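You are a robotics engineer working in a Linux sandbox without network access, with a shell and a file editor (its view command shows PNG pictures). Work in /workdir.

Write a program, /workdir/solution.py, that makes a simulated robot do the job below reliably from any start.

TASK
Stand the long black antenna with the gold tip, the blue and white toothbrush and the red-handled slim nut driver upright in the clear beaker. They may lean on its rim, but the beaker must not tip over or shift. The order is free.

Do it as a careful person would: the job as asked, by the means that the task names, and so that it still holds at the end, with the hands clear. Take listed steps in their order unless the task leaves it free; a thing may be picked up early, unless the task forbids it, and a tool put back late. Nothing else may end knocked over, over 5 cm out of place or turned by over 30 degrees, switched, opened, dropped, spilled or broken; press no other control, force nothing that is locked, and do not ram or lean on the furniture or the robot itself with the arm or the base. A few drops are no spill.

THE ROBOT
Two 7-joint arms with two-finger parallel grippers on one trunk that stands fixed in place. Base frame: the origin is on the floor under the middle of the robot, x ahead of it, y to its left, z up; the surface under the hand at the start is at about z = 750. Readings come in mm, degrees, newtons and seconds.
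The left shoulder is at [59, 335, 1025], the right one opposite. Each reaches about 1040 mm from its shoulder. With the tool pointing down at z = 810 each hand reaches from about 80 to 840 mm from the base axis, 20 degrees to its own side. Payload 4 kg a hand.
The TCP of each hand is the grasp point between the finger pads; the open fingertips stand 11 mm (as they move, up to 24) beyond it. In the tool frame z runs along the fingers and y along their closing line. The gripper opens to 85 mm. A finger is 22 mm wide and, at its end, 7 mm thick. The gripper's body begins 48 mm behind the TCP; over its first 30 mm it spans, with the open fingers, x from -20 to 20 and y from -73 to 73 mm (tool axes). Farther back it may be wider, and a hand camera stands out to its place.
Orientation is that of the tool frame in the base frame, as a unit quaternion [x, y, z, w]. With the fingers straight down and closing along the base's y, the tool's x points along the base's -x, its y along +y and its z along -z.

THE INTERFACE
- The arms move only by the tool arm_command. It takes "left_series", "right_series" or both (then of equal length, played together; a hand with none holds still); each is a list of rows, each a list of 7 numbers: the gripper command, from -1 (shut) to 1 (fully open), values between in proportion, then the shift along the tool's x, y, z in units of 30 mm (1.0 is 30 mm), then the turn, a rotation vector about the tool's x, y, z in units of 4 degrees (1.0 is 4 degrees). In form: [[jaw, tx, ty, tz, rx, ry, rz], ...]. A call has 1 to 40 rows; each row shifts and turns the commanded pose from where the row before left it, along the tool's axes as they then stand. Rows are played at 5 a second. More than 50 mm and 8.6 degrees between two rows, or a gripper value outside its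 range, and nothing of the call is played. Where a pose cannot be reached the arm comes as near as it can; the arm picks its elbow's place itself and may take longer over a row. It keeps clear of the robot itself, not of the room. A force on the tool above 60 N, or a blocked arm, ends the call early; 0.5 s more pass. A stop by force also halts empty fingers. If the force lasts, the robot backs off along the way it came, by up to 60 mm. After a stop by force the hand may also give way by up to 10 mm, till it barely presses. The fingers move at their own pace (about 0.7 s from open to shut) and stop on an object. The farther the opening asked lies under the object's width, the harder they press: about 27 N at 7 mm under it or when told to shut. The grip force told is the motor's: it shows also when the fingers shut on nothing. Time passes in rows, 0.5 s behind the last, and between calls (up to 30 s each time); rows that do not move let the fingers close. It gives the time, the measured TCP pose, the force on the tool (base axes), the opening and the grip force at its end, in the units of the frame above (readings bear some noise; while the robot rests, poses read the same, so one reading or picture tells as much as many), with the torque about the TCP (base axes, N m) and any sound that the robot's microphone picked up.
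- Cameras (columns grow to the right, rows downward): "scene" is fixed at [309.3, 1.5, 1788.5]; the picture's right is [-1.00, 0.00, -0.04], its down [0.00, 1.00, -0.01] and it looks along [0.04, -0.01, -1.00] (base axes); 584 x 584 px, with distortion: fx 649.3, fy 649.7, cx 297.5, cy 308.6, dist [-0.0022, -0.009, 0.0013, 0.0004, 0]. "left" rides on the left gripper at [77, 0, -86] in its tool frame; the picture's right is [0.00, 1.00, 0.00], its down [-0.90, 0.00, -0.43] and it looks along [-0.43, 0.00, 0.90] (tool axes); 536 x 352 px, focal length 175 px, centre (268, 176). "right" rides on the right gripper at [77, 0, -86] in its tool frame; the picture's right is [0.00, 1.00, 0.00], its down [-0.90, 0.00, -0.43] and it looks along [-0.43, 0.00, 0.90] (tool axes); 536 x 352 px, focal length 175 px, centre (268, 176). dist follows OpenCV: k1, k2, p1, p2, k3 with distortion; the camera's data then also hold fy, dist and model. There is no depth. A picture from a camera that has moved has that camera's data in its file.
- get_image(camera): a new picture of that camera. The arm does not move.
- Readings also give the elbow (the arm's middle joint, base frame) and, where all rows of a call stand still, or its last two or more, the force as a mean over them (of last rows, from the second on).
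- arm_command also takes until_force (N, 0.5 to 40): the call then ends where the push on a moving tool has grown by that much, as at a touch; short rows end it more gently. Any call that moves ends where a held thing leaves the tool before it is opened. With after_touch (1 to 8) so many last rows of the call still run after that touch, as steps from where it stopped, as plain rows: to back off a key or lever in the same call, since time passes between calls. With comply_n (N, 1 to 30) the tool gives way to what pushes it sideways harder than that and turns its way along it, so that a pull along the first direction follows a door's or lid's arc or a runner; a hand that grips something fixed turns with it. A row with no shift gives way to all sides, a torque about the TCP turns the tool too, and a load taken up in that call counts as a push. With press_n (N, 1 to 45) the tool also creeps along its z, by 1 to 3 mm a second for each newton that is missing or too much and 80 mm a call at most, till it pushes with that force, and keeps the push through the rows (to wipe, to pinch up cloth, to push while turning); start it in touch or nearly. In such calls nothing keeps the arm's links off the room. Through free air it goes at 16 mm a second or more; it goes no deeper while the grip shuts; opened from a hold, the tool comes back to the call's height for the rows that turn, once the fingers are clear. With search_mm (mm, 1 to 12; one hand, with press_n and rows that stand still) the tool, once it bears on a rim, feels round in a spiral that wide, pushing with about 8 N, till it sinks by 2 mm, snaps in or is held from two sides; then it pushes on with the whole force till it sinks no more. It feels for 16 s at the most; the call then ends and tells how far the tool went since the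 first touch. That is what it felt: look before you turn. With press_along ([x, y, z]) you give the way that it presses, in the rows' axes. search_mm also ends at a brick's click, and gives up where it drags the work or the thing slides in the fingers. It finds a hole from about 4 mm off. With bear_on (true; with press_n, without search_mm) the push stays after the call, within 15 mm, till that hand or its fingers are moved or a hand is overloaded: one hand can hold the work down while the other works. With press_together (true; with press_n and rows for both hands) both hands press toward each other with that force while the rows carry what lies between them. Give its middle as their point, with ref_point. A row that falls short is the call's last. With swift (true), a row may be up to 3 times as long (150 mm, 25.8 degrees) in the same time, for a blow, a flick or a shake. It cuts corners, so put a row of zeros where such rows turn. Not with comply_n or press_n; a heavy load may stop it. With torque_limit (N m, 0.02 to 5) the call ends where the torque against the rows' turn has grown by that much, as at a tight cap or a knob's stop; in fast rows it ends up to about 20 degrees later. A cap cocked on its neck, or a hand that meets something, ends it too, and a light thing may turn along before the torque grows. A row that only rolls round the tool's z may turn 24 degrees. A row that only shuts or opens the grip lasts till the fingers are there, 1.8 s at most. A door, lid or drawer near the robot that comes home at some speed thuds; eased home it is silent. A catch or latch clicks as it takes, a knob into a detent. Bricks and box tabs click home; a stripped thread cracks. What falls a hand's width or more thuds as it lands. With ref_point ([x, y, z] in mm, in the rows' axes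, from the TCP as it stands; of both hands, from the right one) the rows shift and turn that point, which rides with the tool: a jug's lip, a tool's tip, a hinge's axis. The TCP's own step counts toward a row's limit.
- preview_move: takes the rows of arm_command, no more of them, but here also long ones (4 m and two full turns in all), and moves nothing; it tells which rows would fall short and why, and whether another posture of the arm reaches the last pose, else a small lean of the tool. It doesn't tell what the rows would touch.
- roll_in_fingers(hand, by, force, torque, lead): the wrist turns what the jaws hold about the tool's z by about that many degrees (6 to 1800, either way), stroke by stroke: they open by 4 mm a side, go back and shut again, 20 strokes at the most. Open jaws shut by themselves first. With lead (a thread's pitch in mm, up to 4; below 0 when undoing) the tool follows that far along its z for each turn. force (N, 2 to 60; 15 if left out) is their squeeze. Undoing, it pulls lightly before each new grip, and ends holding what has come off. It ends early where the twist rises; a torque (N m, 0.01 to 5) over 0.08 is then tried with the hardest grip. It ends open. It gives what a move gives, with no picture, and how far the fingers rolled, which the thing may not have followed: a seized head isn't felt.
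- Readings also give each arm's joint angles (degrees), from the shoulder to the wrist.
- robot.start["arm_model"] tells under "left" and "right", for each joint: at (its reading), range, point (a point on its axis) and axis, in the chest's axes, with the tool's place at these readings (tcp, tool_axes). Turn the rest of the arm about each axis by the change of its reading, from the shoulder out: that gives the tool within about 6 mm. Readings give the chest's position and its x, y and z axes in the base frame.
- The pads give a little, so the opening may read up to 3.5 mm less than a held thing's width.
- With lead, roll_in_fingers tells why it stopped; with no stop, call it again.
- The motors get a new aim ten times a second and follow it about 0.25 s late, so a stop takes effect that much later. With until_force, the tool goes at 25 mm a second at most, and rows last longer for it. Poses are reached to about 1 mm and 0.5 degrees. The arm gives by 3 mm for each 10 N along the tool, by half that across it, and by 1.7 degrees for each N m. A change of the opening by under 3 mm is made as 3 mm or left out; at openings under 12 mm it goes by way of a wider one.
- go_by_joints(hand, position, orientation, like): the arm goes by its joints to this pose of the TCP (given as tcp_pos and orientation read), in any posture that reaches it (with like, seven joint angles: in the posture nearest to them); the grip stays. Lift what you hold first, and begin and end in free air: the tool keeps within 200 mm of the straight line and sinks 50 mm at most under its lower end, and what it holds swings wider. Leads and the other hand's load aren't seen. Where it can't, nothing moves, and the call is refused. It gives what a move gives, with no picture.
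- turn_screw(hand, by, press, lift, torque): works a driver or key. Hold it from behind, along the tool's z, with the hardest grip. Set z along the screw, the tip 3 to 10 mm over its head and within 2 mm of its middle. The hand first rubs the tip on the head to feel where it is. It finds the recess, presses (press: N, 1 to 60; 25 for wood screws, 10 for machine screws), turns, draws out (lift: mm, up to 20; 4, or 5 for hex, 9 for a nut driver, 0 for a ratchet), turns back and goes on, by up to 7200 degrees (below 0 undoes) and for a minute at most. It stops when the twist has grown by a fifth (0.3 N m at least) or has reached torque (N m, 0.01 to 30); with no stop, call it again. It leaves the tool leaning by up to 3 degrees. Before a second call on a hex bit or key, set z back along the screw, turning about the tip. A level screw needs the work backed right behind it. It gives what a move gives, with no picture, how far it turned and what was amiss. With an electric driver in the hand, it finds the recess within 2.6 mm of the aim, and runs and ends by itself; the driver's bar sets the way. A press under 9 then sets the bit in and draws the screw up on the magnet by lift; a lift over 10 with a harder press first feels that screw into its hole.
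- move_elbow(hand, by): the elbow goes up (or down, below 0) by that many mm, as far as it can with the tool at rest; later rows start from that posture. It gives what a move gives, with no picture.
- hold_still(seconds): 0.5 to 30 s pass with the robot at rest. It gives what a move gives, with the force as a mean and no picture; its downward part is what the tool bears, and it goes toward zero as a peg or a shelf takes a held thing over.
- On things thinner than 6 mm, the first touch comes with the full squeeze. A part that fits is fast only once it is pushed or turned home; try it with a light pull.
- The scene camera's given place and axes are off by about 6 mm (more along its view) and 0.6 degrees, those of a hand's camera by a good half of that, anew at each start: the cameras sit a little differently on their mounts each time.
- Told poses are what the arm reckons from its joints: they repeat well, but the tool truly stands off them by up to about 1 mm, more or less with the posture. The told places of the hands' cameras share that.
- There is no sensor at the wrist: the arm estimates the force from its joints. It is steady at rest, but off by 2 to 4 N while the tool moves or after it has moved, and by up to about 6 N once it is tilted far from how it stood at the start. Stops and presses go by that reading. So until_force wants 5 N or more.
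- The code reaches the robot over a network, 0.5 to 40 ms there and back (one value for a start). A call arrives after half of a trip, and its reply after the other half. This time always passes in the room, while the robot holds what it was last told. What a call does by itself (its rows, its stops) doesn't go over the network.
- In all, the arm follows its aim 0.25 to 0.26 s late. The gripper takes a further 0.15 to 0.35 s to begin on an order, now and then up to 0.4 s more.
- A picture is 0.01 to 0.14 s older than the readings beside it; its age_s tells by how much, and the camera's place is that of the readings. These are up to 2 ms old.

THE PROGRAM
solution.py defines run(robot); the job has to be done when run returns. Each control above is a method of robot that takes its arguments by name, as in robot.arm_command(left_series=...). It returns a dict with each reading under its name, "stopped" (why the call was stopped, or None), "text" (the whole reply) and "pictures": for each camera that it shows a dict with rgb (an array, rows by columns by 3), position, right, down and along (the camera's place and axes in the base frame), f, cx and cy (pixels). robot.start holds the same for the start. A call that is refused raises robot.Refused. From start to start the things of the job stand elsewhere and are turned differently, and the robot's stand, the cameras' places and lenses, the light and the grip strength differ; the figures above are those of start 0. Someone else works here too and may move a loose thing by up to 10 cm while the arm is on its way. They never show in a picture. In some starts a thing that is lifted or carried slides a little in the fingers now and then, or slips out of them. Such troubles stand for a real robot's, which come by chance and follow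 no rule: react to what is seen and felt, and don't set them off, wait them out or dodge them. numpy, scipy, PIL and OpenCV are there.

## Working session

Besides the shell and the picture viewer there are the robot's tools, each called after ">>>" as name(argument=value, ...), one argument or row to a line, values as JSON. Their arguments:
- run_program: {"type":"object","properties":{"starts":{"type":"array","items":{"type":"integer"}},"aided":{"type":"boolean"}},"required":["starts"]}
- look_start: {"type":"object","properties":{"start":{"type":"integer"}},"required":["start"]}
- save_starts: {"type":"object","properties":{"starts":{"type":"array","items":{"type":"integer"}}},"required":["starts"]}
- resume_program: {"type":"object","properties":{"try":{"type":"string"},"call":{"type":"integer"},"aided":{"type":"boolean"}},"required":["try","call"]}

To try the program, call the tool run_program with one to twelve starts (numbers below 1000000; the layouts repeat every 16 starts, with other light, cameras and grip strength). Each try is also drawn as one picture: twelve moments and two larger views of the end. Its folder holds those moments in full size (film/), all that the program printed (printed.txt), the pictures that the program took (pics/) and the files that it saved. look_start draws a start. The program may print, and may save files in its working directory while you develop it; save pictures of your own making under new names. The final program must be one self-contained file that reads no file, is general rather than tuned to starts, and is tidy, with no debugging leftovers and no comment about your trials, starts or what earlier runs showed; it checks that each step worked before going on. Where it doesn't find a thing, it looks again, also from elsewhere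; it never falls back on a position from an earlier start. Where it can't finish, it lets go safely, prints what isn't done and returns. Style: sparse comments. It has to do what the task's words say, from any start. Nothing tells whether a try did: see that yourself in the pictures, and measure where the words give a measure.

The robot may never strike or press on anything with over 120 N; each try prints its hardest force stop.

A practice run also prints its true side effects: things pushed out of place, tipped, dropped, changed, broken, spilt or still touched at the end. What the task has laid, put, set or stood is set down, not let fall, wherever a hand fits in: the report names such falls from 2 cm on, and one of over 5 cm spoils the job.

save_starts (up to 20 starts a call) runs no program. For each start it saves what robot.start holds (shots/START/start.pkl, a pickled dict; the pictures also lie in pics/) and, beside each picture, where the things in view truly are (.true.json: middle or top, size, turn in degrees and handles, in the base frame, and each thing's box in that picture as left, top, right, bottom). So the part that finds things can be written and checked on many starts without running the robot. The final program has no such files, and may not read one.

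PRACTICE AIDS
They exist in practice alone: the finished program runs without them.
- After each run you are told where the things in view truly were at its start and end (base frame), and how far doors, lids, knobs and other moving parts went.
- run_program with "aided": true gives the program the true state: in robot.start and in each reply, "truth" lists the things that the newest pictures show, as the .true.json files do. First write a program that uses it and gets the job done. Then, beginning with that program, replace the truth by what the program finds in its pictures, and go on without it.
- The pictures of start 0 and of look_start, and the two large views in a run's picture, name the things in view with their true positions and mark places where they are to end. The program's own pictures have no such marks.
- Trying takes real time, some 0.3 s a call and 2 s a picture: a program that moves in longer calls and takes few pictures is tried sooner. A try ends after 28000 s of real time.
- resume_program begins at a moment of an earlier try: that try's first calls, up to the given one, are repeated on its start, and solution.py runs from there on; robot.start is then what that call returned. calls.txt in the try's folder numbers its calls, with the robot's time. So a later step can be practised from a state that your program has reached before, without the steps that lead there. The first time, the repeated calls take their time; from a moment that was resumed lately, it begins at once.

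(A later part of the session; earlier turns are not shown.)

>>> run_program(
  starts=[382,383,384,385,386,387,388,389,390,391,392,393],
)

```text
start 382: the program ran to its end; ended at 1209 s after 498 calls; force stops 0; side effects: none; picture: runs/041_start382/film.png
truly, at the start (base frame, mm): toothbrush middle [435.0, -207.0, 758.0], turned 64.0 degrees; beaker middle [281.0, -243.0, 785.0], turned 23.0 degrees; nut driver middle [618.0, 43.0, 759.0], turned -145.0 degrees; long antenna middle [358.0, 29.0, 755.0], turned 10.0 degrees; sponge middle [340.0, -380.0, 766.0]; front right bare motor middle [612.0, -284.0, 771.0], turned to -0.0 degrees (shut 0.0, open 360.0); fourth head strap link middle [691.0, -64.0, 762.0], turned to -0.0 degrees (shut -60.0, open 60.0); third head strap link middle [670.0, -90.0, 762.0], turned to -0.0 degrees (shut -60.0, open 60.0); front left bare motor middle [663.0, -442.0, 771.0], turned to 0.0 degrees (shut 0.0, open 360.0); fifth head strap link middle [726.0, -57.0, 762.0], turned to -0.0 degrees (shut -60.0, open 60.0); cleaning dish middle [340.0, -530.0, 763.0], turned 180.0 degrees; second head strap link middle [683.0, -119.0, 762.0], turned to -0.0 degrees (shut -60.0, open 60.0); bare quadcopter middle [715.0, -338.0, 780.0], turned -162.0 degrees; spiral cable wrap middle [708.0, -102.0, 756.0], turned 112.0 degrees; sixth head strap link middle [758.0, -62.0, 762.0], turned to -0.0 degrees (shut -60.0, open 60.0); first head strap link middle [709.0, -134.0, 762.0], turned to -0.0 degrees (shut -60.0, open 60.0)
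truly, at the end (base frame, mm): toothbrush middle [276.0, -207.0, 841.0], turned 99.0 degrees; beaker middle [281.0, -243.0, 785.0], turned 23.0 degrees; nut driver middle [276.0, -257.0, 831.0], turned 140.0 degrees; long antenna middle [325.0, -253.0, 855.0], turned 175.0 degrees; cleaning dish middle [340.0, -530.0, 763.0], turned 180.0 degrees; pliers middle [372.0, -680.0, 758.0], turned -100.0 degrees; dish cloth middle [399.0, 520.0, 751.0], its own corners [[534.0, 681.0, 751.0], [240.0, 654.0, 752.0], [262.0, 361.0, 751.0], [560.0, 383.0, 752.0]], 100% lying open; sponge middle [340.0, -380.0, 766.0]; lid middle [440.0, -900.0, 893.0], turned 150.0 degrees; alcohol bottle middle [440.0, -900.0, 824.0], turned 150.0 degrees
truly, parts that move: front right bare motor turns from 0 (shut) to 360 (open) degrees: -0 at the start, -0 to -0 on the way, -0 at the end; fourth head strap link turns from -60 (shut) to 60 (open) degrees: -0 at the start, -0 to -0 on the way, -0 at the end; third head strap link turns from -60 (shut) to 60 (open) degrees: -0 at the start, -0 to -0 on the way, -0 at the end; front left bare motor turns from 0 (shut) to 360 (open) degrees: 0 at the start, 0 to 0 on the way, 0 at the end; fifth head strap link turns from -60 (shut) to 60 (open) degrees: -0 at the start, -0 to -0 on the way, -0 at the end; second head strap link turns from -60 (shut) to 60 (open) degrees: -0 at the start, -0 to -0 on the way, -0 at the end; sixth head strap link turns from -60 (shut) to 60 (open) degrees: -0 at the start, -0 to -0 on the way, -0 at the end; first head strap link turns from -60 (shut) to 60 (open) degrees: -0 at the start, -0 to -0 on the way, -0 at the end
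Setback: the toothbrush did not get into the beaker
All three stand in the beaker.

start 383: the program ran to its end; ended at 784 s after 373 calls; force stops 0; side effects: head strap was changed; picture: runs/041_start383/film.png
truly, at the start (base frame, mm): toothbrush middle [486.0, -168.0, 758.0], turned -106.0 degrees; beaker middle [308.0, -47.0, 785.0], turned 121.0 degrees; nut driver middle [368.0, 93.0, 759.0], turned -94.0 degrees; long antenna middle [586.0, 119.0, 755.0], turned -117.0 degrees; sponge middle [340.0, -180.0, 766.0]; third head strap link middle [670.0, 110.0, 762.0], turned to -0.0 degrees (shut -60.0, open 60.0); front right bare motor middle [612.0, -84.0, 771.0], turned to -0.0 degrees (shut 0.0, open 360.0); fourth head strap link middle [691.0, 136.0, 762.0], turned to -0.0 degrees (shut -60.0, open 60.0); second head strap link middle [683.0, 81.0, 762.0], turned to -0.0 degrees (shut -60.0, open 60.0); fifth head strap link middle [726.0, 143.0, 762.0], turned to -0.0 degrees (shut -60.0, open 60.0); spiral cable wrap middle [708.0, 98.0, 756.0], turned 112.0 degrees; first head strap link middle [709.0, 66.0, 762.0], turned to -0.0 degrees (shut -60.0, open 60.0); cleaning dish middle [340.0, -330.0, 763.0], turned 180.0 degrees; front left bare motor middle [663.0, -242.0, 771.0], turned to 0.0 degrees (shut 0.0, open 360.0); sixth head strap link middle [758.0, 138.0, 762.0], turned to -0.0 degrees (shut -60.0, open 60.0); bare quadcopter middle [716.0, -138.0, 780.0], turned -162.0 degrees
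truly, at the end (base frame, mm): toothbrush middle [343.0, -54.0, 829.0], turned -21.0 degrees; beaker middle [308.0, -47.0, 785.0], turned 121.0 degrees; nut driver middle [304.0, -59.0, 831.0], turned 176.0 degrees; long antenna middle [650.0, 140.0, 755.0], turned -113.0 degrees; alcohol bottle middle [440.0, -700.0, 824.0], turned 150.0 degrees; pliers middle [372.0, -480.0, 758.0], turned -100.0 degrees; dish cloth middle [399.0, 720.0, 751.0], its own corners [[534.0, 881.0, 751.0], [240.0, 854.0, 752.0], [262.0, 561.0, 751.0], [560.0, 583.0, 752.0]], 100% lying open; cleaning dish middle [340.0, -330.0, 763.0], turned 180.0 degrees; third right small parts cabinet drawer middle [354.0, -955.0, 852.0], slid to 0.0 (shut 0.0, open 125.0)
truly, parts that move: third head strap link turns from -60 (shut) to 60 (open) degrees: -0 at the start, -0.5 to 17.7 on the way, 17.7 at the end; front right bare motor turns from 0 (shut) to 360 (open) degrees: -0 at the start, -0 to -0 on the way, -0 at the end; fourth head strap link turns from -60 (shut) to 60 (open) degrees: -0 at the start, -14.9 to 0.4 on the way, -14.9 at the end; second head strap link turns from -60 (shut) to 60 (open) degrees: -0 at the start, -0 to 1.4 on the way, 1.4 at the end; fifth head strap link turns from -60 (shut) to 60 (open) degrees: -0 at the start, -0 to 6.1 on the way, 5.8 at the end; first head strap link turns from -60 (shut) to 60 (open) degrees: -0 at the start, -4.9 to 0.1 on the way, -4.9 at the end; front left bare motor turns from 0 (shut) to 360 (open) degrees: 0 at the start, 0 to 0 on the way, 0 at the end; sixth head strap link turns from -60 (shut) to 60 (open) degrees: -0 at the start, -0.1 to -0 on the way, -0.1 at the end
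Setback: the left hand did not get down to the antenna
Setback: the left hand did not get down to the antenna
Setback: the left hand did not get down to the antenna
Setback: the toothbrush is not in the fingers
Setback: the toothbrush is not in the fingers
Setback: the left hand did not get down to the antenna
Setback: the left hand did not get down to the antenna
Setback: the left hand did not get down to the antenna
Setback: the left hand did not get down to the antenna
Setback: the left hand did not get down to the antenna
Setback: the left hand did not get down to the antenna
Setback: the left hand did not get down to the antenna
Setback: the left hand did not get down to the antenna
Not done, not seen standing in the beaker: antenna

start 384: the program ran to its end; ended at 497 s after 200 calls; force stops 0; side effects: none; picture: runs/041_start384/film.png
truly, at the start (base frame, mm): toothbrush middle [336.0, 83.0, 758.0], turned -79.0 degrees; beaker middle [333.0, -63.0, 785.0], turned 81.0 degrees; nut driver middle [517.0, -124.0, 759.0], turned -83.0 degrees; long antenna middle [619.0, 91.0, 755.0], turned 97.0 degrees; front right bare motor middle [612.0, -284.0, 771.0], turned to -0.0 degrees (shut 0.0, open 360.0); sponge middle [340.0, -380.0, 766.0]; third head strap link middle [670.0, -90.0, 762.0], turned to -0.0 degrees (shut -60.0, open 60.0); second head strap link middle [683.0, -119.0, 762.0], turned to -0.0 degrees (shut -60.0, open 60.0); fourth head strap link middle [691.0, -64.0, 762.0], turned to -0.0 degrees (shut -60.0, open 60.0)
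truly, at the end (base frame, mm): toothbrush middle [320.0, -30.0, 842.0], turned 116.0 degrees; beaker middle [333.0, -63.0, 785.0], turned 81.0 degrees; nut driver middle [330.0, -77.0, 831.0], turned -68.0 degrees; long antenna middle [373.0, -86.0, 854.0], turned 137.0 degrees; cleaning dish middle [340.0, -530.0, 763.0], turned 180.0 degrees; pliers middle [372.0, -680.0, 758.0], turned -100.0 degrees; dish cloth middle [399.0, 520.0, 751.0], its own corners [[534.0, 681.0, 751.0], [240.0, 654.0, 752.0], [262.0, 361.0, 751.0], [560.0, 383.0, 752.0]], 100% lying open; sponge middle [340.0, -380.0, 766.0]
truly, parts that move: front right bare motor turns from 0 (shut) to 360 (open) degrees: -0 at the start, -0 to -0 on the way, -0 at the end; third head strap link turns from -60 (shut) to 60 (open) degrees: -0 at the start, -0 to -0 on the way, -0 at the end; second head strap link turns from -60 (shut) to 60 (open) degrees: -0 at the start, -0 to -0 on the way, -0 at the end; fourth head strap link turns from -60 (shut) to 60 (open) degrees: -0 at the start, -0 to -0 on the way, -0 at the end; first head strap link turns from -60 (shut) to 60 (open) degrees: -0 at the start, -0 to -0 on the way, -0 at the end; fifth head strap link turns from -60 (shut) to 60 (open) degrees: -0 at the start, -0 to -0 on the way, -0 at the end; sixth head strap link turns from -60 (shut) to 60 (open) degrees: -0 at the start, -0 to -0 on the way, -0 at the end; seventh head strap link turns from -60 (shut) to 60 (open) degrees: -0 at the start, -0 to -0 on the way, -0 at the end
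All three stand in the beaker.

start 385: the program ran to its end; ended at 487 s after 217 calls; force stops 0; side effects: none; picture: runs/041_start385/film.png
truly, at the start (base frame, mm): toothbrush middle [503.0, -220.0, 758.0], turned -121.0 degrees; beaker middle [413.0, -16.0, 785.0], turned 115.0 degrees; nut driver middle [673.0, 69.0, 759.0], turned 97.0 degrees; long antenna middle [471.0, 284.0, 755.0], turned 9.0 degrees; front right bare motor middle [612.0, -284.0, 771.0], turned to -0.0 degrees (shut 0.0, open 360.0); third head strap link middle [670.0, -90.0, 762.0], turned to -0.0 degrees (shut -60.0, open 60.0); second head strap link middle [683.0, -119.0, 762.0], turned to -0.0 degrees (shut -60.0, open 60.0); fourth head strap link middle [691.0, -64.0, 762.0], turned to -0.0 degrees (shut -60.0, open 60.0); first head strap link middle [709.0, -134.0, 762.0], turned to -0.0 degrees (shut -60.0, open 60.0); spiral cable wrap middle [708.0, -102.0, 756.0], turned 112.0 degrees; sponge middle [340.0, -380.0, 766.0]; fifth head strap link middle [726.0, -57.0, 762.0], turned to -0.0 degrees (shut -60.0, open 60.0); sixth head strap link middle [758.0, -62.0, 762.0], turned to -0.0 degrees (shut -60.0, open 60.0); rear right bare motor middle [754.0, -238.0, 771.0], turned to -0.0 degrees (shut 0.0, open 360.0)
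truly, at the end (base frame, mm): toothbrush middle [446.0, -23.0, 842.0], turned -6.0 degrees; beaker middle [413.0, -16.0, 785.0], turned 115.0 degrees; nut driver middle [403.0, -28.0, 831.0], turned 131.0 degrees; long antenna middle [413.0, 15.0, 857.0], turned -62.0 degrees; cleaning dish middle [340.0, -530.0, 763.0], turned 180.0 degrees; pliers middle [372.0, -680.0, 758.0], turned -100.0 degrees; dish cloth middle [399.0, 520.0, 751.0], its own corners [[534.0, 681.0, 751.0], [240.0, 654.0, 752.0], [262.0, 361.0, 751.0], [560.0, 383.0, 752.0]], 100% lying open; sponge middle [340.0, -380.0, 766.0]
truly, parts that move: front right bare motor turns from 0 (shut) to 360 (open) degrees: -0 at the start, -0 to -0 on the way, -0 at the end; third head strap link turns from -60 (shut) to 60 (open) degrees: -0 at the start, -0 to -0 on the way, -0 at the end; second head strap link turns from -60 (shut) to 60 (open) degrees: -0 at the start, -0 to -0 on the way, -0 at the end; fourth head strap link turns from -60 (shut) to 60 (open) degrees: -0 at the start, -0 to -0 on the way, -0 at the end; first head strap link turns from -60 (shut) to 60 (open) degrees: -0 at the start, -0 to -0 on the way, -0 at the end; fifth head strap link turns from -60 (shut) to 60 (open) degrees: -0 at the start, -0 to -0 on the way, -0 at the end; sixth head strap link turns from -60 (shut) to 60 (open) degrees: -0 at the start, -0 to -0 on the way, -0 at the end; rear right bare motor turns from 0 (shut) to 360 (open) degrees: -0 at the start, -0 to -0 on the way, -0 at the end
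All three stand in the beaker.

start 386: the program ran to its end; ended at 912 s after 403 calls; force stops 0; side effects: none; picture: runs/041_start386/film.png
truly, at the start (base frame, mm): toothbrush middle [402.0, 83.0, 758.0], turned 76.0 degrees; beaker middle [429.0, -93.0, 785.0], turned 153.0 degrees; nut driver middle [592.0, 25.0, 759.0], turned 64.0 degrees; long antenna middle [454.0, 269.0, 755.0], turned -160.0 degrees; front right bare motor middle [612.0, -284.0, 771.0], turned to -0.0 degrees (shut 0.0, open 360.0); sponge middle [340.0, -380.0, 766.0]; third head strap link middle [670.0, -89.0, 762.0], turned to -0.0 degrees (shut -60.0, open 60.0); second head strap link middle [683.0, -118.0, 762.0], turned to -0.0 degrees (shut -60.0, open 60.0); dish cloth middle [399.0, 520.0, 751.0], its own corners [[533.0, 681.0, 751.0], [239.0, 654.0, 752.0], [262.0, 361.0, 751.0], [560.0, 384.0, 752.0]], 100% lying open; fourth head strap link middle [691.0, -63.0, 762.0], turned to -0.0 degrees (shut -60.0, open 60.0); first head strap link middle [709.0, -134.0, 762.0], turned to -0.0 degrees (shut -60.0, open 60.0)
truly, at the end (base frame, mm): toothbrush middle [401.0, -73.0, 842.0], turned 151.0 degrees; beaker middle [429.0, -93.0, 785.0], turned 153.0 degrees; nut driver middle [434.0, -106.0, 831.0], turned -23.0 degrees; long antenna middle [471.0, -86.0, 856.0], turned -158.0 degrees; cleaning dish middle [340.0, -530.0, 763.0], turned -180.0 degrees; pliers middle [372.0, -680.0, 758.0], turned -100.0 degrees; dish cloth middle [399.0, 520.0, 751.0], its own corners [[533.0, 681.0, 751.0], [239.0, 654.0, 752.0], [262.0, 361.0, 751.0], [560.0, 384.0, 752.0]], 100% lying open; sponge middle [340.0, -380.0, 766.0]
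truly, parts that move: front right bare motor turns from 0 (shut) to 360 (open) degrees: -0 at the start, -0 to -0 on the way, -0 at the end; third head strap link turns from -60 (shut) to 60 (open) degrees: -0 at the start, -0 to -0 on the way, -0 at the end; second head strap link turns from -60 (shut) to 60 (open) degrees: -0 at the start, -0 to -0 on the way, -0 at the end; fourth head strap link turns from -60 (shut) to 60 (open) degrees: -0 at the start, -0 to -0 on the way, -0 at the end; first head strap link turns from -60 (shut) to 60 (open) degrees: -0 at the start, -0 to -0 on the way, -0 at the end; fifth head strap link turns from -60 (shut) to 60 (open) degrees: -0 at the start, -0 to -0 on the way, -0 at the end; sixth head strap link turns from -60 (shut) to 60 (open) degrees: -0 at the start, -0 to -0 on the way, -0 at the end; rear right bare motor turns from 0 (shut) to 360 (open) degrees: -0 at the start, -0 to -0 on the way, -0 at the end
Setback: the toothbrush is not in the fingers
Setback: the toothbrush is not in the fingers
Setback: the toothbrush is not in the fingers
All three stand in the beaker.

start 387: the program ran to its end; ended at 496 s after 212 calls; force stops 0; side effects: none; picture: runs/041_start387/film.png
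truly, at the start (base frame, mm): toothbrush middle [609.0, -67.0, 758.0], turned 129.0 degrees; beaker middle [513.0, -434.0, 785.0], turned -4.0 degrees; nut driver middle [259.0, 21.0, 759.0], turned -83.0 degrees; long antenna middle [373.0, -132.0, 755.0], turned -22.0 degrees; sponge middle [340.0, -380.0, 766.0]; cleaning dish middle [340.0, -530.0, 763.0], turned 180.0 degrees; front left bare motor middle [663.0, -442.0, 771.0], turned to 0.0 degrees (shut 0.0, open 360.0); front right bare motor middle [612.0, -284.0, 771.0], turned to -0.0 degrees (shut 0.0, open 360.0); pliers middle [372.0, -680.0, 758.0], turned -100.0 degrees; bare quadcopter middle [715.0, -338.0, 780.0], turned -162.0 degrees
truly, at the end (base frame, mm): toothbrush middle [479.0, -446.0, 839.0], turned -148.0 degrees; beaker middle [513.0, -434.0, 785.0], turned -4.0 degrees; nut driver middle [522.0, -444.0, 831.0], turned 39.0 degrees; long antenna middle [542.0, -398.0, 854.0], turned -122.0 degrees; cleaning dish middle [340.0, -530.0, 763.0], turned 180.0 degrees; pliers middle [372.0, -680.0, 758.0], turned -100.0 degrees; dish cloth middle [399.0, 520.0, 751.0], its own corners [[534.0, 681.0, 751.0], [240.0, 654.0, 752.0], [262.0, 361.0, 751.0], [560.0, 383.0, 752.0]], 100% lying open; sponge middle [340.0, -380.0, 766.0]
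truly, parts that move: front left bare motor turns from 0 (shut) to 360 (open) degrees: 0 at the start, 0 to 0 on the way, 0 at the end; front right bare motor turns from 0 (shut) to 360 (open) degrees: -0 at the start, -0 to -0 on the way, -0 at the end; rear left bare motor turns from 0 (shut) to 360 (open) degrees: 0 at the start, 0 to 0 on the way, 0 at the end; rear right bare motor turns from 0 (shut) to 360 (open) degrees: -0 at the start, -0 to -0 on the way, -0 at the end; first head strap link turns from -60 (shut) to 60 (open) degrees: -0 at the start, -0 to -0 on the way, -0 at the end; second head strap link turns from -60 (shut) to 60 (open) degrees: -0 at the start, -0 to -0 on the way, -0 at the end; third head strap link turns from -60 (shut) to 60 (open) degrees: -0 at the start, -0 to -0 on the way, -0 at the end; fourth head strap link turns from -60 (shut) to 60 (open) degrees: -0 at the start, -0 to -0 on the way, -0 at the end
All three stand in the beaker.

start 388: the program ran to its end; ended at 646 s after 275 calls; force stops 0; side effects: none; picture: runs/041_start388/film.png
truly, at the start (base frame, mm): toothbrush middle [606.0, -10.0, 758.0], turned -21.0 degrees; beaker middle [602.0, -115.0, 785.0], turned 134.0 degrees; nut driver middle [478.0, 239.0, 759.0], turned -109.0 degrees; long antenna middle [324.0, 289.0, 755.0], turned -166.0 degrees; dish cloth middle [399.0, 520.0, 751.0], its own corners [[534.0, 681.0, 751.0], [240.0, 654.0, 752.0], [262.0, 361.0, 751.0], [560.0, 383.0, 752.0]], 100% lying open; third head strap link middle [670.0, -90.0, 762.0], turned to -0.0 degrees (shut -60.0, open 60.0); second head strap link middle [683.0, -119.0, 762.0], turned to -0.0 degrees (shut -60.0, open 60.0); fourth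 head strap link middle [691.0, -64.0, 762.0], turned to -0.0 degrees (shut -60.0, open 60.0); front right bare motor middle [612.0, -284.0, 771.0], turned to -0.0 degrees (shut 0.0, open 360.0); first head strap link middle [709.0, -134.0, 762.0], turned to -0.0 degrees (shut -60.0, open 60.0); spiral cable wrap middle [708.0, -102.0, 756.0], turned 112.0 degrees; fifth head strap link middle [726.0, -57.0, 762.0], turned to -0.0 degrees (shut -60.0, open 60.0)
truly, at the end (base frame, mm): toothbrush middle [581.0, -140.0, 844.0], turned -126.0 degrees; beaker middle [602.0, -115.0, 785.0], turned 134.0 degrees; nut driver middle [599.0, -102.0, 831.0], turned 0.0 degrees; long antenna middle [646.0, -127.0, 855.0], turned 158.0 degrees; cleaning dish middle [340.0, -530.0, 763.0], turned 180.0 degrees; pliers middle [372.0, -680.0, 758.0], turned -100.0 degrees; dish cloth middle [399.0, 520.0, 751.0], its own corners [[534.0, 681.0, 751.0], [240.0, 654.0, 752.0], [262.0, 361.0, 751.0], [560.0, 383.0, 752.0]], 100% lying open; sponge middle [340.0, -380.0, 766.0]
truly, parts that move: third head strap link turns from -60 (shut) to 60 (open) degrees: -0 at the start, -0 to -0 on the way, -0 at the end; second head strap link turns from -60 (shut) to 60 (open) degrees: -0 at the start, -0 to -0 on the way, -0 at the end; fourth head strap link turns from -60 (shut) to 60 (open) degrees: -0 at the start, -0 to -0 on the way, -0 at the end; front right bare motor turns from 0 (shut) to 360 (open) degrees: -0 at the start, -0 to -0 on the way, -0 at the end; first head strap link turns from -60 (shut) to 60 (open) degrees: -0 at the start, -0 to -0 on the way, -0 at the end; fifth head strap link turns from -60 (shut) to 60 (open) degrees: -0 at the start, -0 to -0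 on the way, -0 at the end; rear right bare motor turns from 0 (shut) to 360 (open) degrees: -0 at the start, -0 to -0 on the way, -0 at the end; sixth head strap link turns from -60 (shut) to 60 (open) degrees: -0 at the start, -0 to -0 on the way, -0 at the end
All three stand in the beaker.

start 389: the program ran to its end; ended at 518 s after 216 calls; force stops 0; side effects: none; picture: runs/041_start389/film.png
truly, at the start (base frame, mm): toothbrush middle [591.0, 10.0, 758.0], turned -35.0 degrees; beaker middle [334.0, -245.0, 785.0], turned -29.0 degrees; nut driver middle [384.0, 29.0, 759.0], turned -45.0 degrees; long antenna middle [467.0, 199.0, 755.0], turned -16.0 degrees; front right bare motor middle [612.0, -284.0, 771.0], turned to -0.0 degrees (shut 0.0, open 360.0); sponge middle [340.0, -380.0, 766.0]; third head strap link middle [670.0, -89.0, 762.0], turned to -0.0 degrees (shut -60.0, open 60.0); second head strap link middle [683.0, -118.0, 762.0], turned to -0.0 degrees (shut -60.0, open 60.0); first head strap link middle [709.0, -134.0, 762.0], turned to -0.0 degrees (shut -60.0, open 60.0); fourth head strap link middle [691.0, -63.0, 762.0], turned to -0.0 degrees (shut -60.0, open 60.0); spiral cable wrap middle [708.0, -102.0, 756.0], turned 112.0 degrees; bare quadcopter middle [716.0, -338.0, 780.0], turned -162.0 degrees
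truly, at the end (base frame, mm): toothbrush middle [315.0, -213.0, 840.0], turned 127.0 degrees; beaker middle [334.0, -245.0, 785.0], turned -29.0 degrees; nut driver middle [335.0, -259.0, 831.0], turned -19.0 degrees; long antenna middle [380.0, -240.0, 854.0], turned -167.0 degrees; cleaning dish middle [340.0, -530.0, 763.0], turned -180.0 degrees; pliers middle [372.0, -680.0, 758.0], turned -100.0 degrees; dish cloth middle [399.0, 520.0, 751.0], its own corners [[533.0, 681.0, 751.0], [239.0, 654.0, 752.0], [262.0, 361.0, 751.0], [560.0, 384.0, 752.0]], 100% lying open; sponge middle [340.0, -380.0, 766.0]
truly, parts that move: front right bare motor turns from 0 (shut) to 360 (open) degrees: -0 at the start, -0 to -0 on the way, -0 at the end; third head strap link turns from -60 (shut) to 60 (open) degrees: -0 at the start, -0 to -0 on the way, -0 at the end; second head strap link turns from -60 (shut) to 60 (open) degrees: -0 at the start, -0 to -0 on the way, -0 at the end; first head strap link turns from -60 (shut) to 60 (open) degrees: -0 at the start, -0 to -0 on the way, -0 at the end; fourth head strap link turns from -60 (shut) to 60 (open) degrees: -0 at the start, -0 to -0 on the way, -0 at the end; front left bare motor turns from 0 (shut) to 360 (open) degrees: 0 at the start, 0 to 0 on the way, 0 at the end; rear right bare motor turns from 0 (shut) to 360 (open) degrees: -0 at the start, -0 to -0 on the way, -0 at the end; rear left bare motor turns from 0 (shut) to 360 (open) degrees: 0 at the start, 0 to 0 on the way, 0 at the end
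All three stand in the beaker.

start 390: the program ran to its end; ended at 504 s after 211 calls; force stops 0; side effects: none; picture: runs/041_start390/film.png
truly, at the start (base frame, mm): toothbrush middle [554.0, 119.0, 758.0], turned 13.0 degrees; beaker middle [588.0, -127.0, 785.0], turned -15.0 degrees; nut driver middle [524.0, -23.0, 759.0], turned -163.0 degrees; long antenna middle [605.0, 256.0, 755.0], turned 32.0 degrees; front right bare motor middle [662.0, -284.0, 771.0], turned to -0.0 degrees (shut 0.0, open 360.0); third head strap link middle [720.0, -90.0, 762.0], turned to -0.0 degrees (shut -60.0, open 60.0); sponge middle [390.0, -380.0, 766.0]; second head strap link middle [733.0, -119.0, 762.0], turned to -0.0 degrees (shut -60.0, open 60.0); fourth head strap link middle [741.0, -64.0, 762.0], turned to -0.0 degrees (shut -60.0, open 60.0); first head strap link middle [759.0, -134.0, 762.0], turned to -0.0 degrees (shut -60.0, open 60.0)
truly, at the end (base frame, mm): toothbrush middle [564.0, -100.0, 840.0], turned 144.0 degrees; beaker middle [588.0, -127.0, 785.0], turned -15.0 degrees; nut driver middle [593.0, -139.0, 831.0], turned 102.0 degrees; long antenna middle [635.0, -128.0, 853.0], turned 165.0 degrees; cleaning dish middle [390.0, -530.0, 763.0], turned 180.0 degrees; pliers middle [422.0, -680.0, 758.0], turned -100.0 degrees; dish cloth middle [449.0, 520.0, 751.0], its own corners [[584.0, 681.0, 751.0], [290.0, 654.0, 752.0], [312.0, 361.0, 751.0], [610.0, 383.0, 752.0]], 100% lying open; sponge middle [390.0, -380.0, 766.0]; alcohol bottle middle [490.0, -900.0, 824.0], turned 150.0 degrees
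truly, parts that move: front right bare motor turns from 0 (shut) to 360 (open) degrees: -0 at the start, -0 to -0 on the way, -0 at the end; third head strap link turns from -60 (shut) to 60 (open) degrees: -0 at the start, -0 to -0 on the way, -0 at the end; second head strap link turns from -60 (shut) to 60 (open) degrees: -0 at the start, -0 to -0 on the way, -0 at the end; fourth head strap link turns from -60 (shut) to 60 (open) degrees: -0 at the start, -0 to -0 on the way, -0 at the end; first head strap link turns from -60 (shut) to 60 (open) degrees: -0 at the start, -0 to -0 on the way, -0 at the end; rear right bare motor turns from 0 (shut) to 360 (open) degrees: -0 at the start, -0 to -0 on the way, -0 at the end; fifth head strap link turns from -60 (shut) to 60 (open) degrees: -0 at the start, -0 to -0 on the way, -0 at the end; sixth head strap link turns from -60 (shut) to 60 (open) degrees: -0 at the start, -0 to -0 on the way, -0 at the end
All three stand in the beaker.

start 391: the program ran to its end; ended at 525 s after 231 calls; force stops 0; side effects: none; picture: runs/041_start391/film.png
truly, at the start (base frame, mm): toothbrush middle [526.0, -181.0, 758.0], turned -81.0 degrees; beaker middle [344.0, -146.0, 785.0], turned 105.0 degrees; nut driver middle [349.0, -59.0, 759.0], turned -5.0 degrees; long antenna middle [544.0, 219.0, 755.0], turned 59.0 degrees; sponge middle [340.0, -380.0, 766.0]; front right bare motor middle [612.0, -284.0, 771.0], turned to -0.0 degrees (shut 0.0, open 360.0); fourth head strap link middle [691.0, -63.0, 762.0], turned to -0.0 degrees (shut -60.0, open 60.0); third head strap link middle [670.0, -89.0, 762.0], turned to -0.0 degrees (shut -60.0, open 60.0); fifth head strap link middle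 [726.0, -57.0, 762.0], turned to -0.0 degrees (shut -60.0, open 60.0)
truly, at the end (base frame, mm): toothbrush middle [323.0, -119.0, 840.0], turned 145.0 degrees; beaker middle [344.0, -146.0, 785.0], turned 105.0 degrees; nut driver middle [336.0, -158.0, 831.0], turned -54.0 degrees; long antenna middle [389.0, -150.0, 855.0], turned -167.0 degrees; cleaning dish middle [340.0, -530.0, 763.0], turned -180.0 degrees; pliers middle [372.0, -680.0, 758.0], turned -100.0 degrees; dish cloth middle [399.0, 520.0, 751.0], its own corners [[533.0, 681.0, 751.0], [239.0, 654.0, 752.0], [262.0, 361.0, 751.0], [560.0, 384.0, 752.0]], 100% lying open; sponge middle [340.0, -380.0, 766.0]
truly, parts that move: front right bare motor turns from 0 (shut) to 360 (open) degrees: -0 at the start, -0 to -0 on the way, -0 at the end; fourth head strap link turns from -60 (shut) to 60 (open) degrees: -0 at the start, -0 to -0 on the way, -0 at the end; third head strap link turns from -60 (shut) to 60 (open) degrees: -0 at the start, -0 to -0 on the way, -0 at the end; fifth head strap link turns from -60 (shut) to 60 (open) degrees: -0 at the start, -0 to -0 on the way, -0 at the end; second head strap link turns from -60 (shut) to 60 (open) degrees: -0 at the start, -0 to -0 on the way, -0 at the end; first head strap link turns from -60 (shut) to 60 (open) degrees: -0 at the start, -0 to -0 on the way, -0 at the end; rear right bare motor turns from 0 (shut) to 360 (open) degrees: -0 at the start, -0 to -0 on the way, -0 at the end; sixth head strap link turns from -60 (shut) to 60 (open) degrees: -0 at the start, -0 to -0 on the way, -0 at the end
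All three stand in the beaker.

start 392: the program ran to its end; ended at 830 s after 363 calls; force stops 0; side effects: none; picture: runs/041_start392/film.png
truly, at the start (base frame, mm): toothbrush middle [515.0, -112.0, 758.0], turned 158.0 degrees; beaker middle [665.0, -174.0, 785.0], turned 80.0 degrees; nut driver middle [660.0, 100.0, 759.0], turned 61.0 degrees; long antenna middle [719.0, 336.0, 755.0], turned -84.0 degrees; sponge middle [390.0, -430.0, 766.0]
truly, at the end (base frame, mm): toothbrush middle [627.0, -180.0, 838.0], turned -165.0 degrees; beaker middle [664.0, -175.0, 785.0], turned 79.0 degrees; nut driver middle [668.0, -186.0, 831.0], turned -99.0 degrees; long antenna middle [707.0, -157.0, 854.0], turned -150.0 degrees; cleaning dish middle [390.0, -580.0, 763.0], turned 180.0 degrees; sponge middle [390.0, -430.0, 766.0]; pliers middle [422.0, -730.0, 758.0], turned -100.0 degrees; dish cloth middle [449.0, 470.0, 751.0], its own corners [[584.0, 631.0, 751.0], [290.0, 604.0, 752.0], [312.0, 311.0, 751.0], [610.0, 333.0, 752.0]], 100% lying open
truly, parts that move: front right bare motor turns from 0 (shut) to 360 (open) degrees: -0 at the start, -0 to -0 on the way, -0 at the end; third head strap link turns from -60 (shut) to 60 (open) degrees: -0 at the start, -0 to -0 on the way, -0 at the end; second head strap link turns from -60 (shut) to 60 (open) degrees: -0 at the start, -0 to -0 on the way, -0 at the end; first head strap link turns from -60 (shut) to 60 (open) degrees: -0 at the start, -0 to -0 on the way, -0 at the end; fourth head strap link turns from -60 (shut) to 60 (open) degrees: -0 at the start, -0 to -0 on the way, -0 at the end; fifth head strap link turns from -60 (shut) to 60 (open)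 degrees: -0 at the start, -0 to -0 on the way, -0 at the end; rear right bare motor turns from 0 (shut) to 360 (open) degrees: -0 at the start, -0 to -0 on the way, -0 at the end; sixth head strap link turns from -60 (shut) to 60 (open) degrees: -0 at the start, -0 to -0 on the way, -0 at the end
Setback: the nut driver is not in the fingers
All three stand in the beaker.

start 393: the program ran to its end; ended at 533 s after 220 calls; force stops 0; side effects: none; picture: runs/041_start393/film.png
truly, at the start (base frame, mm): toothbrush middle [495.0, 25.0, 758.0], turned -79.0 degrees; beaker middle [432.0, -197.0, 785.0], turned -121.0 degrees; nut driver middle [262.0, 313.0, 759.0], turned -111.0 degrees; long antenna middle [483.0, 258.0, 755.0], turned 24.0 degrees; dish cloth middle [399.0, 570.0, 751.0], its own corners [[534.0, 731.0, 751.0], [240.0, 704.0, 752.0], [262.0, 411.0, 751.0], [560.0, 433.0, 752.0]], 100% lying open
truly, at the end (base frame, mm): toothbrush middle [402.0, -180.0, 841.0], turned 152.0 degrees; beaker middle [432.0, -197.0, 785.0], turned -121.0 degrees; nut driver middle [437.0, -211.0, 831.0], turned 12.0 degrees; long antenna middle [477.0, -199.0, 855.0], turned 179.0 degrees; pliers middle [372.0, -630.0, 758.0], turned -100.0 degrees; cleaning dish middle [340.0, -480.0, 763.0], turned 180.0 degrees; dish cloth middle [399.0, 570.0, 751.0], its own corners [[534.0, 731.0, 751.0], [240.0, 704.0, 752.0], [262.0, 411.0, 751.0], [560.0, 433.0, 752.0]], 100% lying open; sponge middle [340.0, -330.0, 766.0]
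truly, parts that move: front right bare motor turns from 0 (shut) to 360 (open) degrees: -0 at the start, -0 to -0 on the way, -0 at the end; third head strap link turns from -60 (shut) to 60 (open) degrees: -0 at the start, -0 to -0 on the way, -0 at the end; second head strap link turns from -60 (shut) to 60 (open) degrees: -0 at the start, -0 to -0 on the way, -0 at the end; first head strap link turns from -60 (shut) to 60 (open) degrees: -0 at the start, -0 to -0 on the way, -0 at the end; fourth head strap link turns from -60 (shut) to 60 (open) degrees: -0 at the start, -0 to -0 on the way, -0 at the end; fifth head strap link turns from -60 (shut) to 60 (open) degrees: -0 at the start, -0 to -0 on the way, -0 at the end; rear right bare motor turns from 0 (shut) to 360 (open) degrees: -0 at the start, -0 to -0 on the way, -0 at the end; sixth head strap link turns from -60 (shut) to 60 (open) degrees: -0 at the start, -0 to -0 on the way, -0 at the end
All three stand in the beaker.
```

View /workdir/runs/041_start383/film.png

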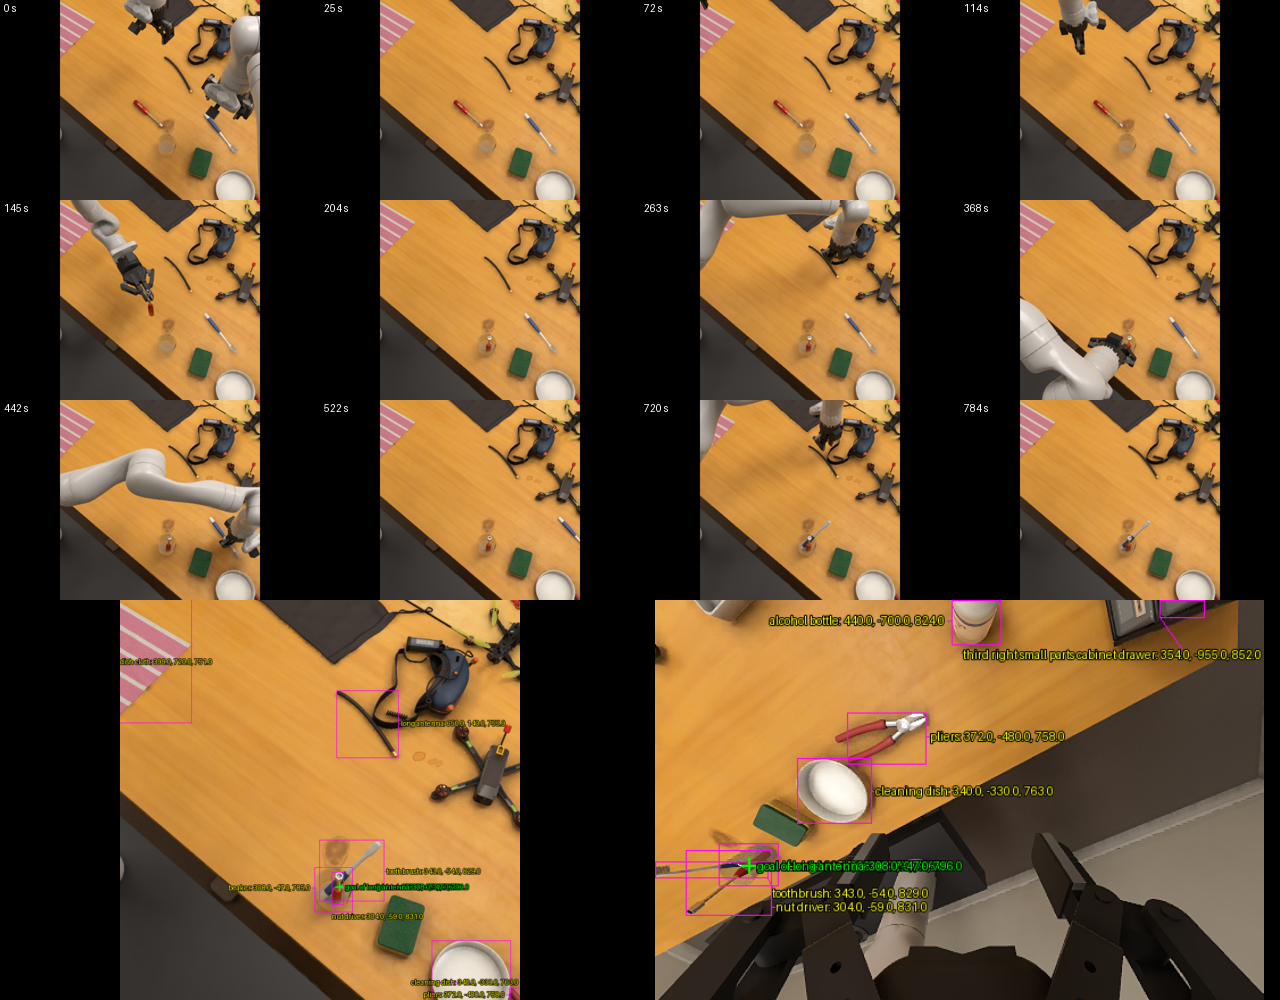

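```bash
cd /workdir/runs/041_start383; ls; ls pics | wc -l; sed -n 1,140p calls.txt | cut -c1-200
```

```text
calls.txt
film
film.png
pics
printed.txt
solution.py
142
1 6.8 s go_by_joints
2 9.4 s go_by_joints
3 11.9 s go_by_joints
4 14.4 s go_by_joints
5 16.1 s go_by_joints
6 16.2 s get_image
7 19.2 s go_by_joints
8 19.2 s get_image
9 22.4 s go_by_joints
10 24.9 s go_by_joints
11 27.4 s go_by_joints
12 29.9 s go_by_joints
13 31.8 s go_by_joints
14 34.0 s go_by_joints
15 36.0 s go_by_joints
16 37.9 s go_by_joints
17 37.9 s get_image
18 43.8 s go_by_joints
19 45.6 s go_by_joints
20 45.6 s get_image
21 54.8 s go_by_joints
22 56.3 s go_by_joints
23 56.3 s get_image
24 65.8 s go_by_joints
25 67.7 s go_by_joints
26 69.6 s go_by_joints
27 71.6 s go_by_joints
28 73.6 s go_by_joints
29 75.5 s go_by_joints
30 77.2 s go_by_joints
31 79.0 s go_by_joints
32 80.8 s go_by_joints
33 80.8 s get_image
34 101.7 s go_by_joints
35 103.5 s go_by_joints
36 105.3 s go_by_joints
37 107.1 s go_by_joints
38 108.8 s arm_command
39 110.8 s go_by_joints
40 112.6 s go_by_joints
41 114.4 s go_by_joints
42 116.3 s go_by_joints
43 118.1 s go_by_joints
44 118.1 s get_image
45 120.1 s arm_command
46 120.1 s get_image
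47 121.5 s arm_command
48 121.5 s get_image
49 124.3 s arm_command
50 125.8 s arm_command
51 127.3 s arm_command
52 129.2 s arm_command
53 131.8 s go_by_joints
54 134.1 s go_by_joints
55 136.3 s go_by_joints
56 138.2 s go_by_joints
57 140.1 s go_by_joints
58 141.8 s go_by_joints
59 144.8 s go_by_joints
60 146.8 s go_by_joints
61 148.8 s go_by_joints
62 150.9 s go_by_joints
63 152.9 s go_by_joints
64 154.4 s go_by_joints
65 154.4 s get_image
66 158.0 s arm_command
67 158.0 s get_image
68 162.4 s arm_command
69 162.4 s get_image
70 166.2 s arm_command
71 167.3 s arm_command
72 169.3 s arm_command
73 170.2 s arm_command
74 171.8 s arm_command
75 174.5 s arm_command
76 176.2 s go_by_joints
77 178.5 s go_by_joints
78 181.1 s go_by_joints
79 183.4 s go_by_joints
80 185.8 s go_by_joints
81 188.3 s go_by_joints
82 191.2 s go_by_joints
83 192.8 s go_by_joints
84 194.5 s go_by_joints
85 196.9 s go_by_joints
86 196.9 s get_image
87 200.7 s go_by_joints
88 203.8 s go_by_joints
89 207.0 s go_by_joints
90 209.3 s go_by_joints
91 211.4 s go_by_joints
92 213.3 s go_by_joints
93 215.4 s go_by_joints
94 217.5 s go_by_joints
95 219.2 s go_by_joints
96 220.9 s arm_command
97 220.9 s get_image
98 236.0 s arm_command
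99 239.1 s go_by_joints
100 242.6 s go_by_joints
101 246.2 s go_by_joints
102 246.2 s get_image
103 248.2 s arm_command
104 248.2 s get_image
105 249.8 s arm_command
106 249.8 s get_image
107 253.2 s go_by_joints
108 254.5 s arm_command
109 254.5 s get_image
110 263.5 s arm_command
111 264.6 s go_by_joints
112 264.6 s get_image
113 266.6 s arm_command
114 266.6 s get_image
115 268.0 s arm_command
116 269.7 s arm_command
117 275.9 s arm_command
118 276.7 s go_by_joints
119 276.7 s get_image
120 278.7 s arm_command
121 278.7 s get_image
122 280.1 s arm_command
123 281.8 s arm_command
124 288.5 s arm_command
125 289.2 s go_by_joints
126 289.2 s get_image
127 291.2 s arm_command
128 291.2 s get_image
129 292.6 s arm_command
130 294.3 s arm_command
131 302.3 s arm_command
132 305.5 s go_by_joints
133 308.8 s go_by_joints
134 312.1 s go_by_joints
135 312.1 s get_image
136 314.0 s arm_command
137 314.1 s get_image
138 315.4 s arm_command
139 315.4 s get_image
140 318.4 s arm_command
```

```bash
cd /workdir; cat dev/p4_motion.py; ls runs/041_start383/pics | grep png | tr '\n' ' '
```

```text
# ---------------------------------------------------------------- moving

class Trouble(Exception):
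    pass


class Barred(Trouble):
    pass


class Slip(Trouble):
    pass


class Missing(Trouble):
    pass


class Body:
    """The two arms: readings, straight moves and free moves round obstacles."""

    CRUISE = TABLE + 80
    WEIGHT = np.array([1.5, 1.5, 1.2, 1.2, 0.8, 0.8, 0.5])
    MAST = np.array([(-50, 0, z, 60) for z in range(800, 1700, 60)], float)

    def __init__(self, robot):
        self.robot, self.reading = robot, robot.start
        self.arms = {h: Arm(robot.start, h) for h in HANDS}
        self.opening = {h: 85.0 for h in HANDS}
        self.load = {h: NOTHING for h in HANDS}
        self.rng = np.random.default_rng(1)

    def tool(self, hand):
        R = Rotation.from_quat(self.reading[hand + "_orientation"]).as_matrix()
        return pose(R, self.reading[hand + "_tcp_pos"])

    def joints(self, hand):
        return rad(self.reading[hand + "_joint angles"])

    def width(self, hand):
        return self.reading[hand + "_grip_width"]

    def hand_spheres(self, hand):
        return np.vstack([gripper_spheres(np.clip(self.width(hand), 0, 85)), self.load[hand]])

    def spheres(self, hand, q=None):
        return np.vstack(self.arms[hand].spheres(self.joints(hand) if q is None else q, self.hand_spheres(hand)))

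    def play(self, hand, poses, openings=None, **options):
        rows, last = [], self.tool(hand)
        if openings is None:
            openings = [self.opening[hand]] * len(poses)
        for T, opening in zip(poses, openings):
            step = inverse(last) @ T
            rows.append([float(v) for v in (opening / 42.5 - 1, *step[:3, 3] / 30,
                                            *np.degrees(rotvec(step[:3, :3])) / 4)])
            last = T
        self.reading = self.robot.arm_command(**{hand + "_series": rows}, **options)
        self.opening[hand] = openings[-1]
        return self.reading["stopped"]

    def line(self, hand, goal, step=20.0, swing=5.0, about=(0, 0, 0), **options):
        """Straight move of the tool's point `about`, eased at both ends; tells why it stopped early, if it did."""
        pivot = pose(np.eye(3), about)
        A, B = self.tool(hand) @ pivot, goal @ pivot
        angle = np.degrees(norm(rotvec(A[:3, :3].T @ B[:3, :3])))
        n = int(np.clip(np.ceil(1.3 * max(norm(B[:3, 3] - A[:3, 3]) / step, angle / swing)), 1, 38))
        t = np.arange(1, n + 1) / n
        t = 0.5 * t + 0.5 * (3 - 2 * t) * t * t
        return self.play(hand, list(between(A, B, t) @ inverse(pivot)) + [goal], **options)

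    def miss(self, hand, goal):
        error = inverse(self.tool(hand)) @ goal
        return norm(error[:3, 3]) + 100 * norm(rotvec(error[:3, :3]))

    def grip(self, hand, *openings):
        self.play(hand, [self.tool(hand)] * len(openings), openings)

    def room(self, hand, q, zones, other, hand_spheres, floor=CRUISE):
        """Clearances beyond the safety margins, of postures q: from the room, the robot's parts and each zone."""
        arm = self.arms[hand]
        links, tool = arm.spheres(q, hand_spheres)
        both = np.concatenate([links, tool], -2)
        x, y, z, r = np.moveaxis(both, -1, 0)
        low = np.concatenate([np.full(links.shape[-2], max(floor, TABLE + 35)), np.full(len(hand_spheres), floor)])
        bounds = np.minimum.reduce([z - r - low - np.clip(-y - 600, 0, 150), x - r + 200, 1050 - x, 900 - np.abs(y)])
        column = np.array([(*arm.point[0, :2], z, 55) for z in range(780, 1060, 50)])
        own = norm(tool[..., None, :3] - links[..., None, :5, :3], axis=-1) - tool[..., None, 3] - 58
        robot = [gaps(both, np.vstack([other, self.MAST])) - 30, gaps(both[..., 10:, :], column) - 25,
                 own.min((-1, -2)) - 25]
        return np.stack([bounds.min(-1), *robot, *(gaps(both, zone) for zone in zones)], -1)

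    def other(self, hand, q=None):
        name = OTHER[hand]
        column = [(*self.arms[name].point[0, :2], z, 55) for z in range(780, 1060, 50)]
        return np.vstack([self.spheres(name, q), column])

    def choose(self, hand, paths, cost, things, shape, other, extra=None, since=None, stay=False):
        """The cheapest of the paths (n, m, 4, 4) as (cost, index, joints along it), or None.

        A path is entered from free air in any posture, or with `stay` in the posture `since`."""
        if not len(paths):
            return None
        arm = self.arms[hand]
        since = self.joints(hand) if since is None else since
        if stay:
            Q = np.broadcast_to(since, (len(paths), 7))
            Q = np.stack([Q, arm.refine(Q, paths[:, -1], 6)[0]], 1)[:, None]
        else:
            Q = np.stack([arm.postures(paths[:, k]) for k in (0, -1)], 2)
        total = arm.strain(Q).max(-1) + cost[:, None] + 0.12 * norm(Q[:, :, 0] - since, axis=-1)
        total += np.maximum(0, np.abs(Q[:, :, 1] - Q[:, :, 0]).max(-1) - 0.6) * 4
        order = np.argsort(total, axis=None)[:1200]
        order = order[np.isfinite(total.flat[order])]
        best = None
        for chunk in np.array_split(order, len(order) // 60 + 1):
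            if not len(chunk) or (best and best[0] <= total.flat[chunk[0]]):
                break
            i, j = np.unravel_index(chunk, total.shape)
            q, track, score = Q[i, j, 0], [], total[i, j]
            for k in range(paths.shape[1]):
                q, error = arm.refine(q, paths[i, k])
                airborne = k == 0 and not stay
                room = self.room(hand, q, [things] * airborne, other, shape, self.CRUISE * airborne).min(-1)
                score = np.where((error < 0.2) & (room > 2) & (arm.margin(q) > rad(4)), score, np.inf)
                track.append(q)
            if extra:
                score = score + extra(i, q)
            k = np.argmin(score)
            if np.isfinite(score[k]) and (not best or score[k] < best[0]):
                best = score[k], i[k], np.array(track)[:, k]
        return best

    def waypoints(self, hand, goal, spread, risk):
        """Random postures about the direct way to the goal; with a load, drawn toward the line between its ends."""
        arm, start = self.arms[hand], self.joints(hand)
        t = np.clip(self.rng.uniform(-0.15, 1.15, (500, 1)), 0, 1)
        nodes = start + t * (goal - start) + self.rng.normal(0, spread, (500, 7)) * self.rng.uniform(0.3, 1, (500, 1))
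        if risk:
            a, b = arm.fk(start)[:3, 3], arm.fk(goal)[:3, 3]
            tips = a + t * (b - a) + self.rng.normal(20 * UP, np.array([500, 500, 150]) * spread, (500, 3))
            nodes = arm.refine(nodes, pose(arm.fk(nodes)[:, :3, :3], tips))[0]
        return nodes[arm.margin(nodes) > rad(5)]

    def escapes(self, hand, q):
        arm = self.arms[hand]
        back, up = (v[1:, None] for v in combos([0, 50, 110], [0, 50, 110]))
        T = arm.fk(q)
        nodes = arm.refine(np.tile(q, (len(up), 1)), shifted(T, up * UP - back * T[:3, 2]))[0]
        return nodes[arm.margin(nodes) > rad(3)]

    def leg_costs(self, hand, nodes, risk):
        i, j = np.triu_indices(len(nodes), 1)
        tools = self.arms[hand].fk(np.linspace(nodes[i], nodes[j], 6 if risk else 2, axis=1))
        way = norm(np.diff(tools[..., :3, 3], axis=1), axis=-1).sum(1)
        cost = np.zeros((len(nodes), len(nodes)))
        cost[i, j] = norm((nodes[i] - nodes[j]) * self.WEIGHT, axis=1) + way / 300 + 0.1
        if risk:
            cost[i, j] *= 1 + risk(tools) @ (0.1, 0.2, 0.2, 0.2, 0.2, 0.1)
        return cost + cost.T

    def route(self, hand, goal, zones, risk=None, refused=()):
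        """Joint waypoints to the goal: direct where the hand is empty and the way free, else by a random roadmap."""
        start, other, shape = self.joints(hand), self.other(hand), self.hand_spheres(hand)
        ends = np.minimum(self.room(hand, np.array([start, goal]), zones, other, shape), 12)

        def free(a, b):
            q = np.linspace(a, b, int(norm((b - a) * self.WEIGHT) / 0.03) + 3)
            near = np.stack([norm((q - end) * self.WEIGHT, axis=1) for end in (start, goal)], 1)
            need = np.minimum(12, (ends - 1 + 60 * near[..., None]).min(1))
            return all(norm(q - bad, axis=1).min() > radius for bad, radius in refused) and all(
                (self.room(hand, q[k::4], zones, other, shape) >= need[k::4]).all() for k in (2, 0, 1, 3) if k < len(q))

        if not risk and free(start, goal):
            return [goal]
        for spread in (0.2, 0.45, 0.8, 0.3, 0.6):
            nodes = self.waypoints(hand, goal, spread, risk)
            nodes = nodes[self.room(hand, nodes, zones, other, shape).min(-1) > 20][:150]
            nodes = np.vstack([start, goal, self.escapes(hand, start), self.escapes(hand, goal), nodes])
            cost, checked = self.leg_costs(hand, nodes, risk), set()
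            for _ in range(250):
                length, before = dijkstra(cost, indices=0, return_predecessors=True)
                if not np.isfinite(length[1]):
                    break
                path = [1]
                while path[0] != 0:
                    path.insert(0, before[path[0]])
                for a, b in zip(path, path[1:]):
                    if (a, b) not in checked and not free(nodes[a], nodes[b]):
                        cost[a, b] = cost[b, a] = 0
                        cost[[a, b]] *= 1.01
                        break
                    checked.add((a, b))
                else:
                    return list(nodes[path[1:]])
        raise Barred(f"no free way for the {hand} arm")

    def follow(self, hand, route, check):
        """Goes along the waypoints in short legs; gives the middle and reach of a leg that was refused, if any."""
        for waypoint in route:
            start = self.joints(hand)
            legs = int(np.ceil(np.abs((waypoint - start) * [1.3, 1.3, 1.3, 1.3, 1, 1, 0.6]).max() / rad(40) + 1e-6))
            for q in np.linspace(start, waypoint, legs + 1)[1:]:
                T = self.arms[hand].fk(q)
                try:
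                    self.reading = self.robot.go_by_joints(
                        hand=hand, position=T[:3, 3].tolist(), like=np.degrees(q).tolist(),
                        orientation=Rotation.from_matrix(T[:3, :3]).as_quat().tolist())
                except self.robot.Refused:
                    return (q + self.joints(hand)) / 2, 0.35 * norm(q - self.joints(hand))
                check()
                if self.reading["stopped"] or self.miss(hand, T) > 15:
                    raise Trouble(f"the {hand} arm stopped on its way: {self.reading['stopped']}")
        return None

    def travel(self, hand, goal, zones, risk, check):
        refused = []
        while leg := self.follow(hand, self.route(hand, goal, zones, risk, refused), check):
            refused.append(leg)
            if len(refused) > 3:
                raise Trouble(f"the {hand} arm refuses the way")
000_left.png 000_right.png 000_scene.png 008_right.png 011_right.png 023_left.png 027_left.png 031_left.png 044_right.png 058_left.png 060_left.png 063_left.png 084_right.png 086_right.png 089_right.png 109_right.png 122_left.png 128_left.png 130_left.png 133_left.png 136_left.png 140_left.png 142_left.png 147_left.png 150_left.png 155_left.png 157_left.png 166_left.png 168_left.png 170_left.png 186_right.png 200_left.png 208_left.png 209_right.png 210_scene.png 214_right.png 217_right.png 230_left.png 232_left.png 235_left.png 258_right.png 272_left.png 278_left.png 279_right.png 280_scene.png 284_right.png 287_right.png 293_right.png 295_right.png 297_right.png 316_left.png 318_left.png 320_left.png 336_left.png 347_right.png 358_left.png 360_left.png 365_left.png 367_left.png 372_left.png 374_left.png 380_left.png 382_left.png 387_left.png 389_left.png 394_left.png 396_left.png 401_left.png 403_left.png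 412_left.png 414_left.png 
```

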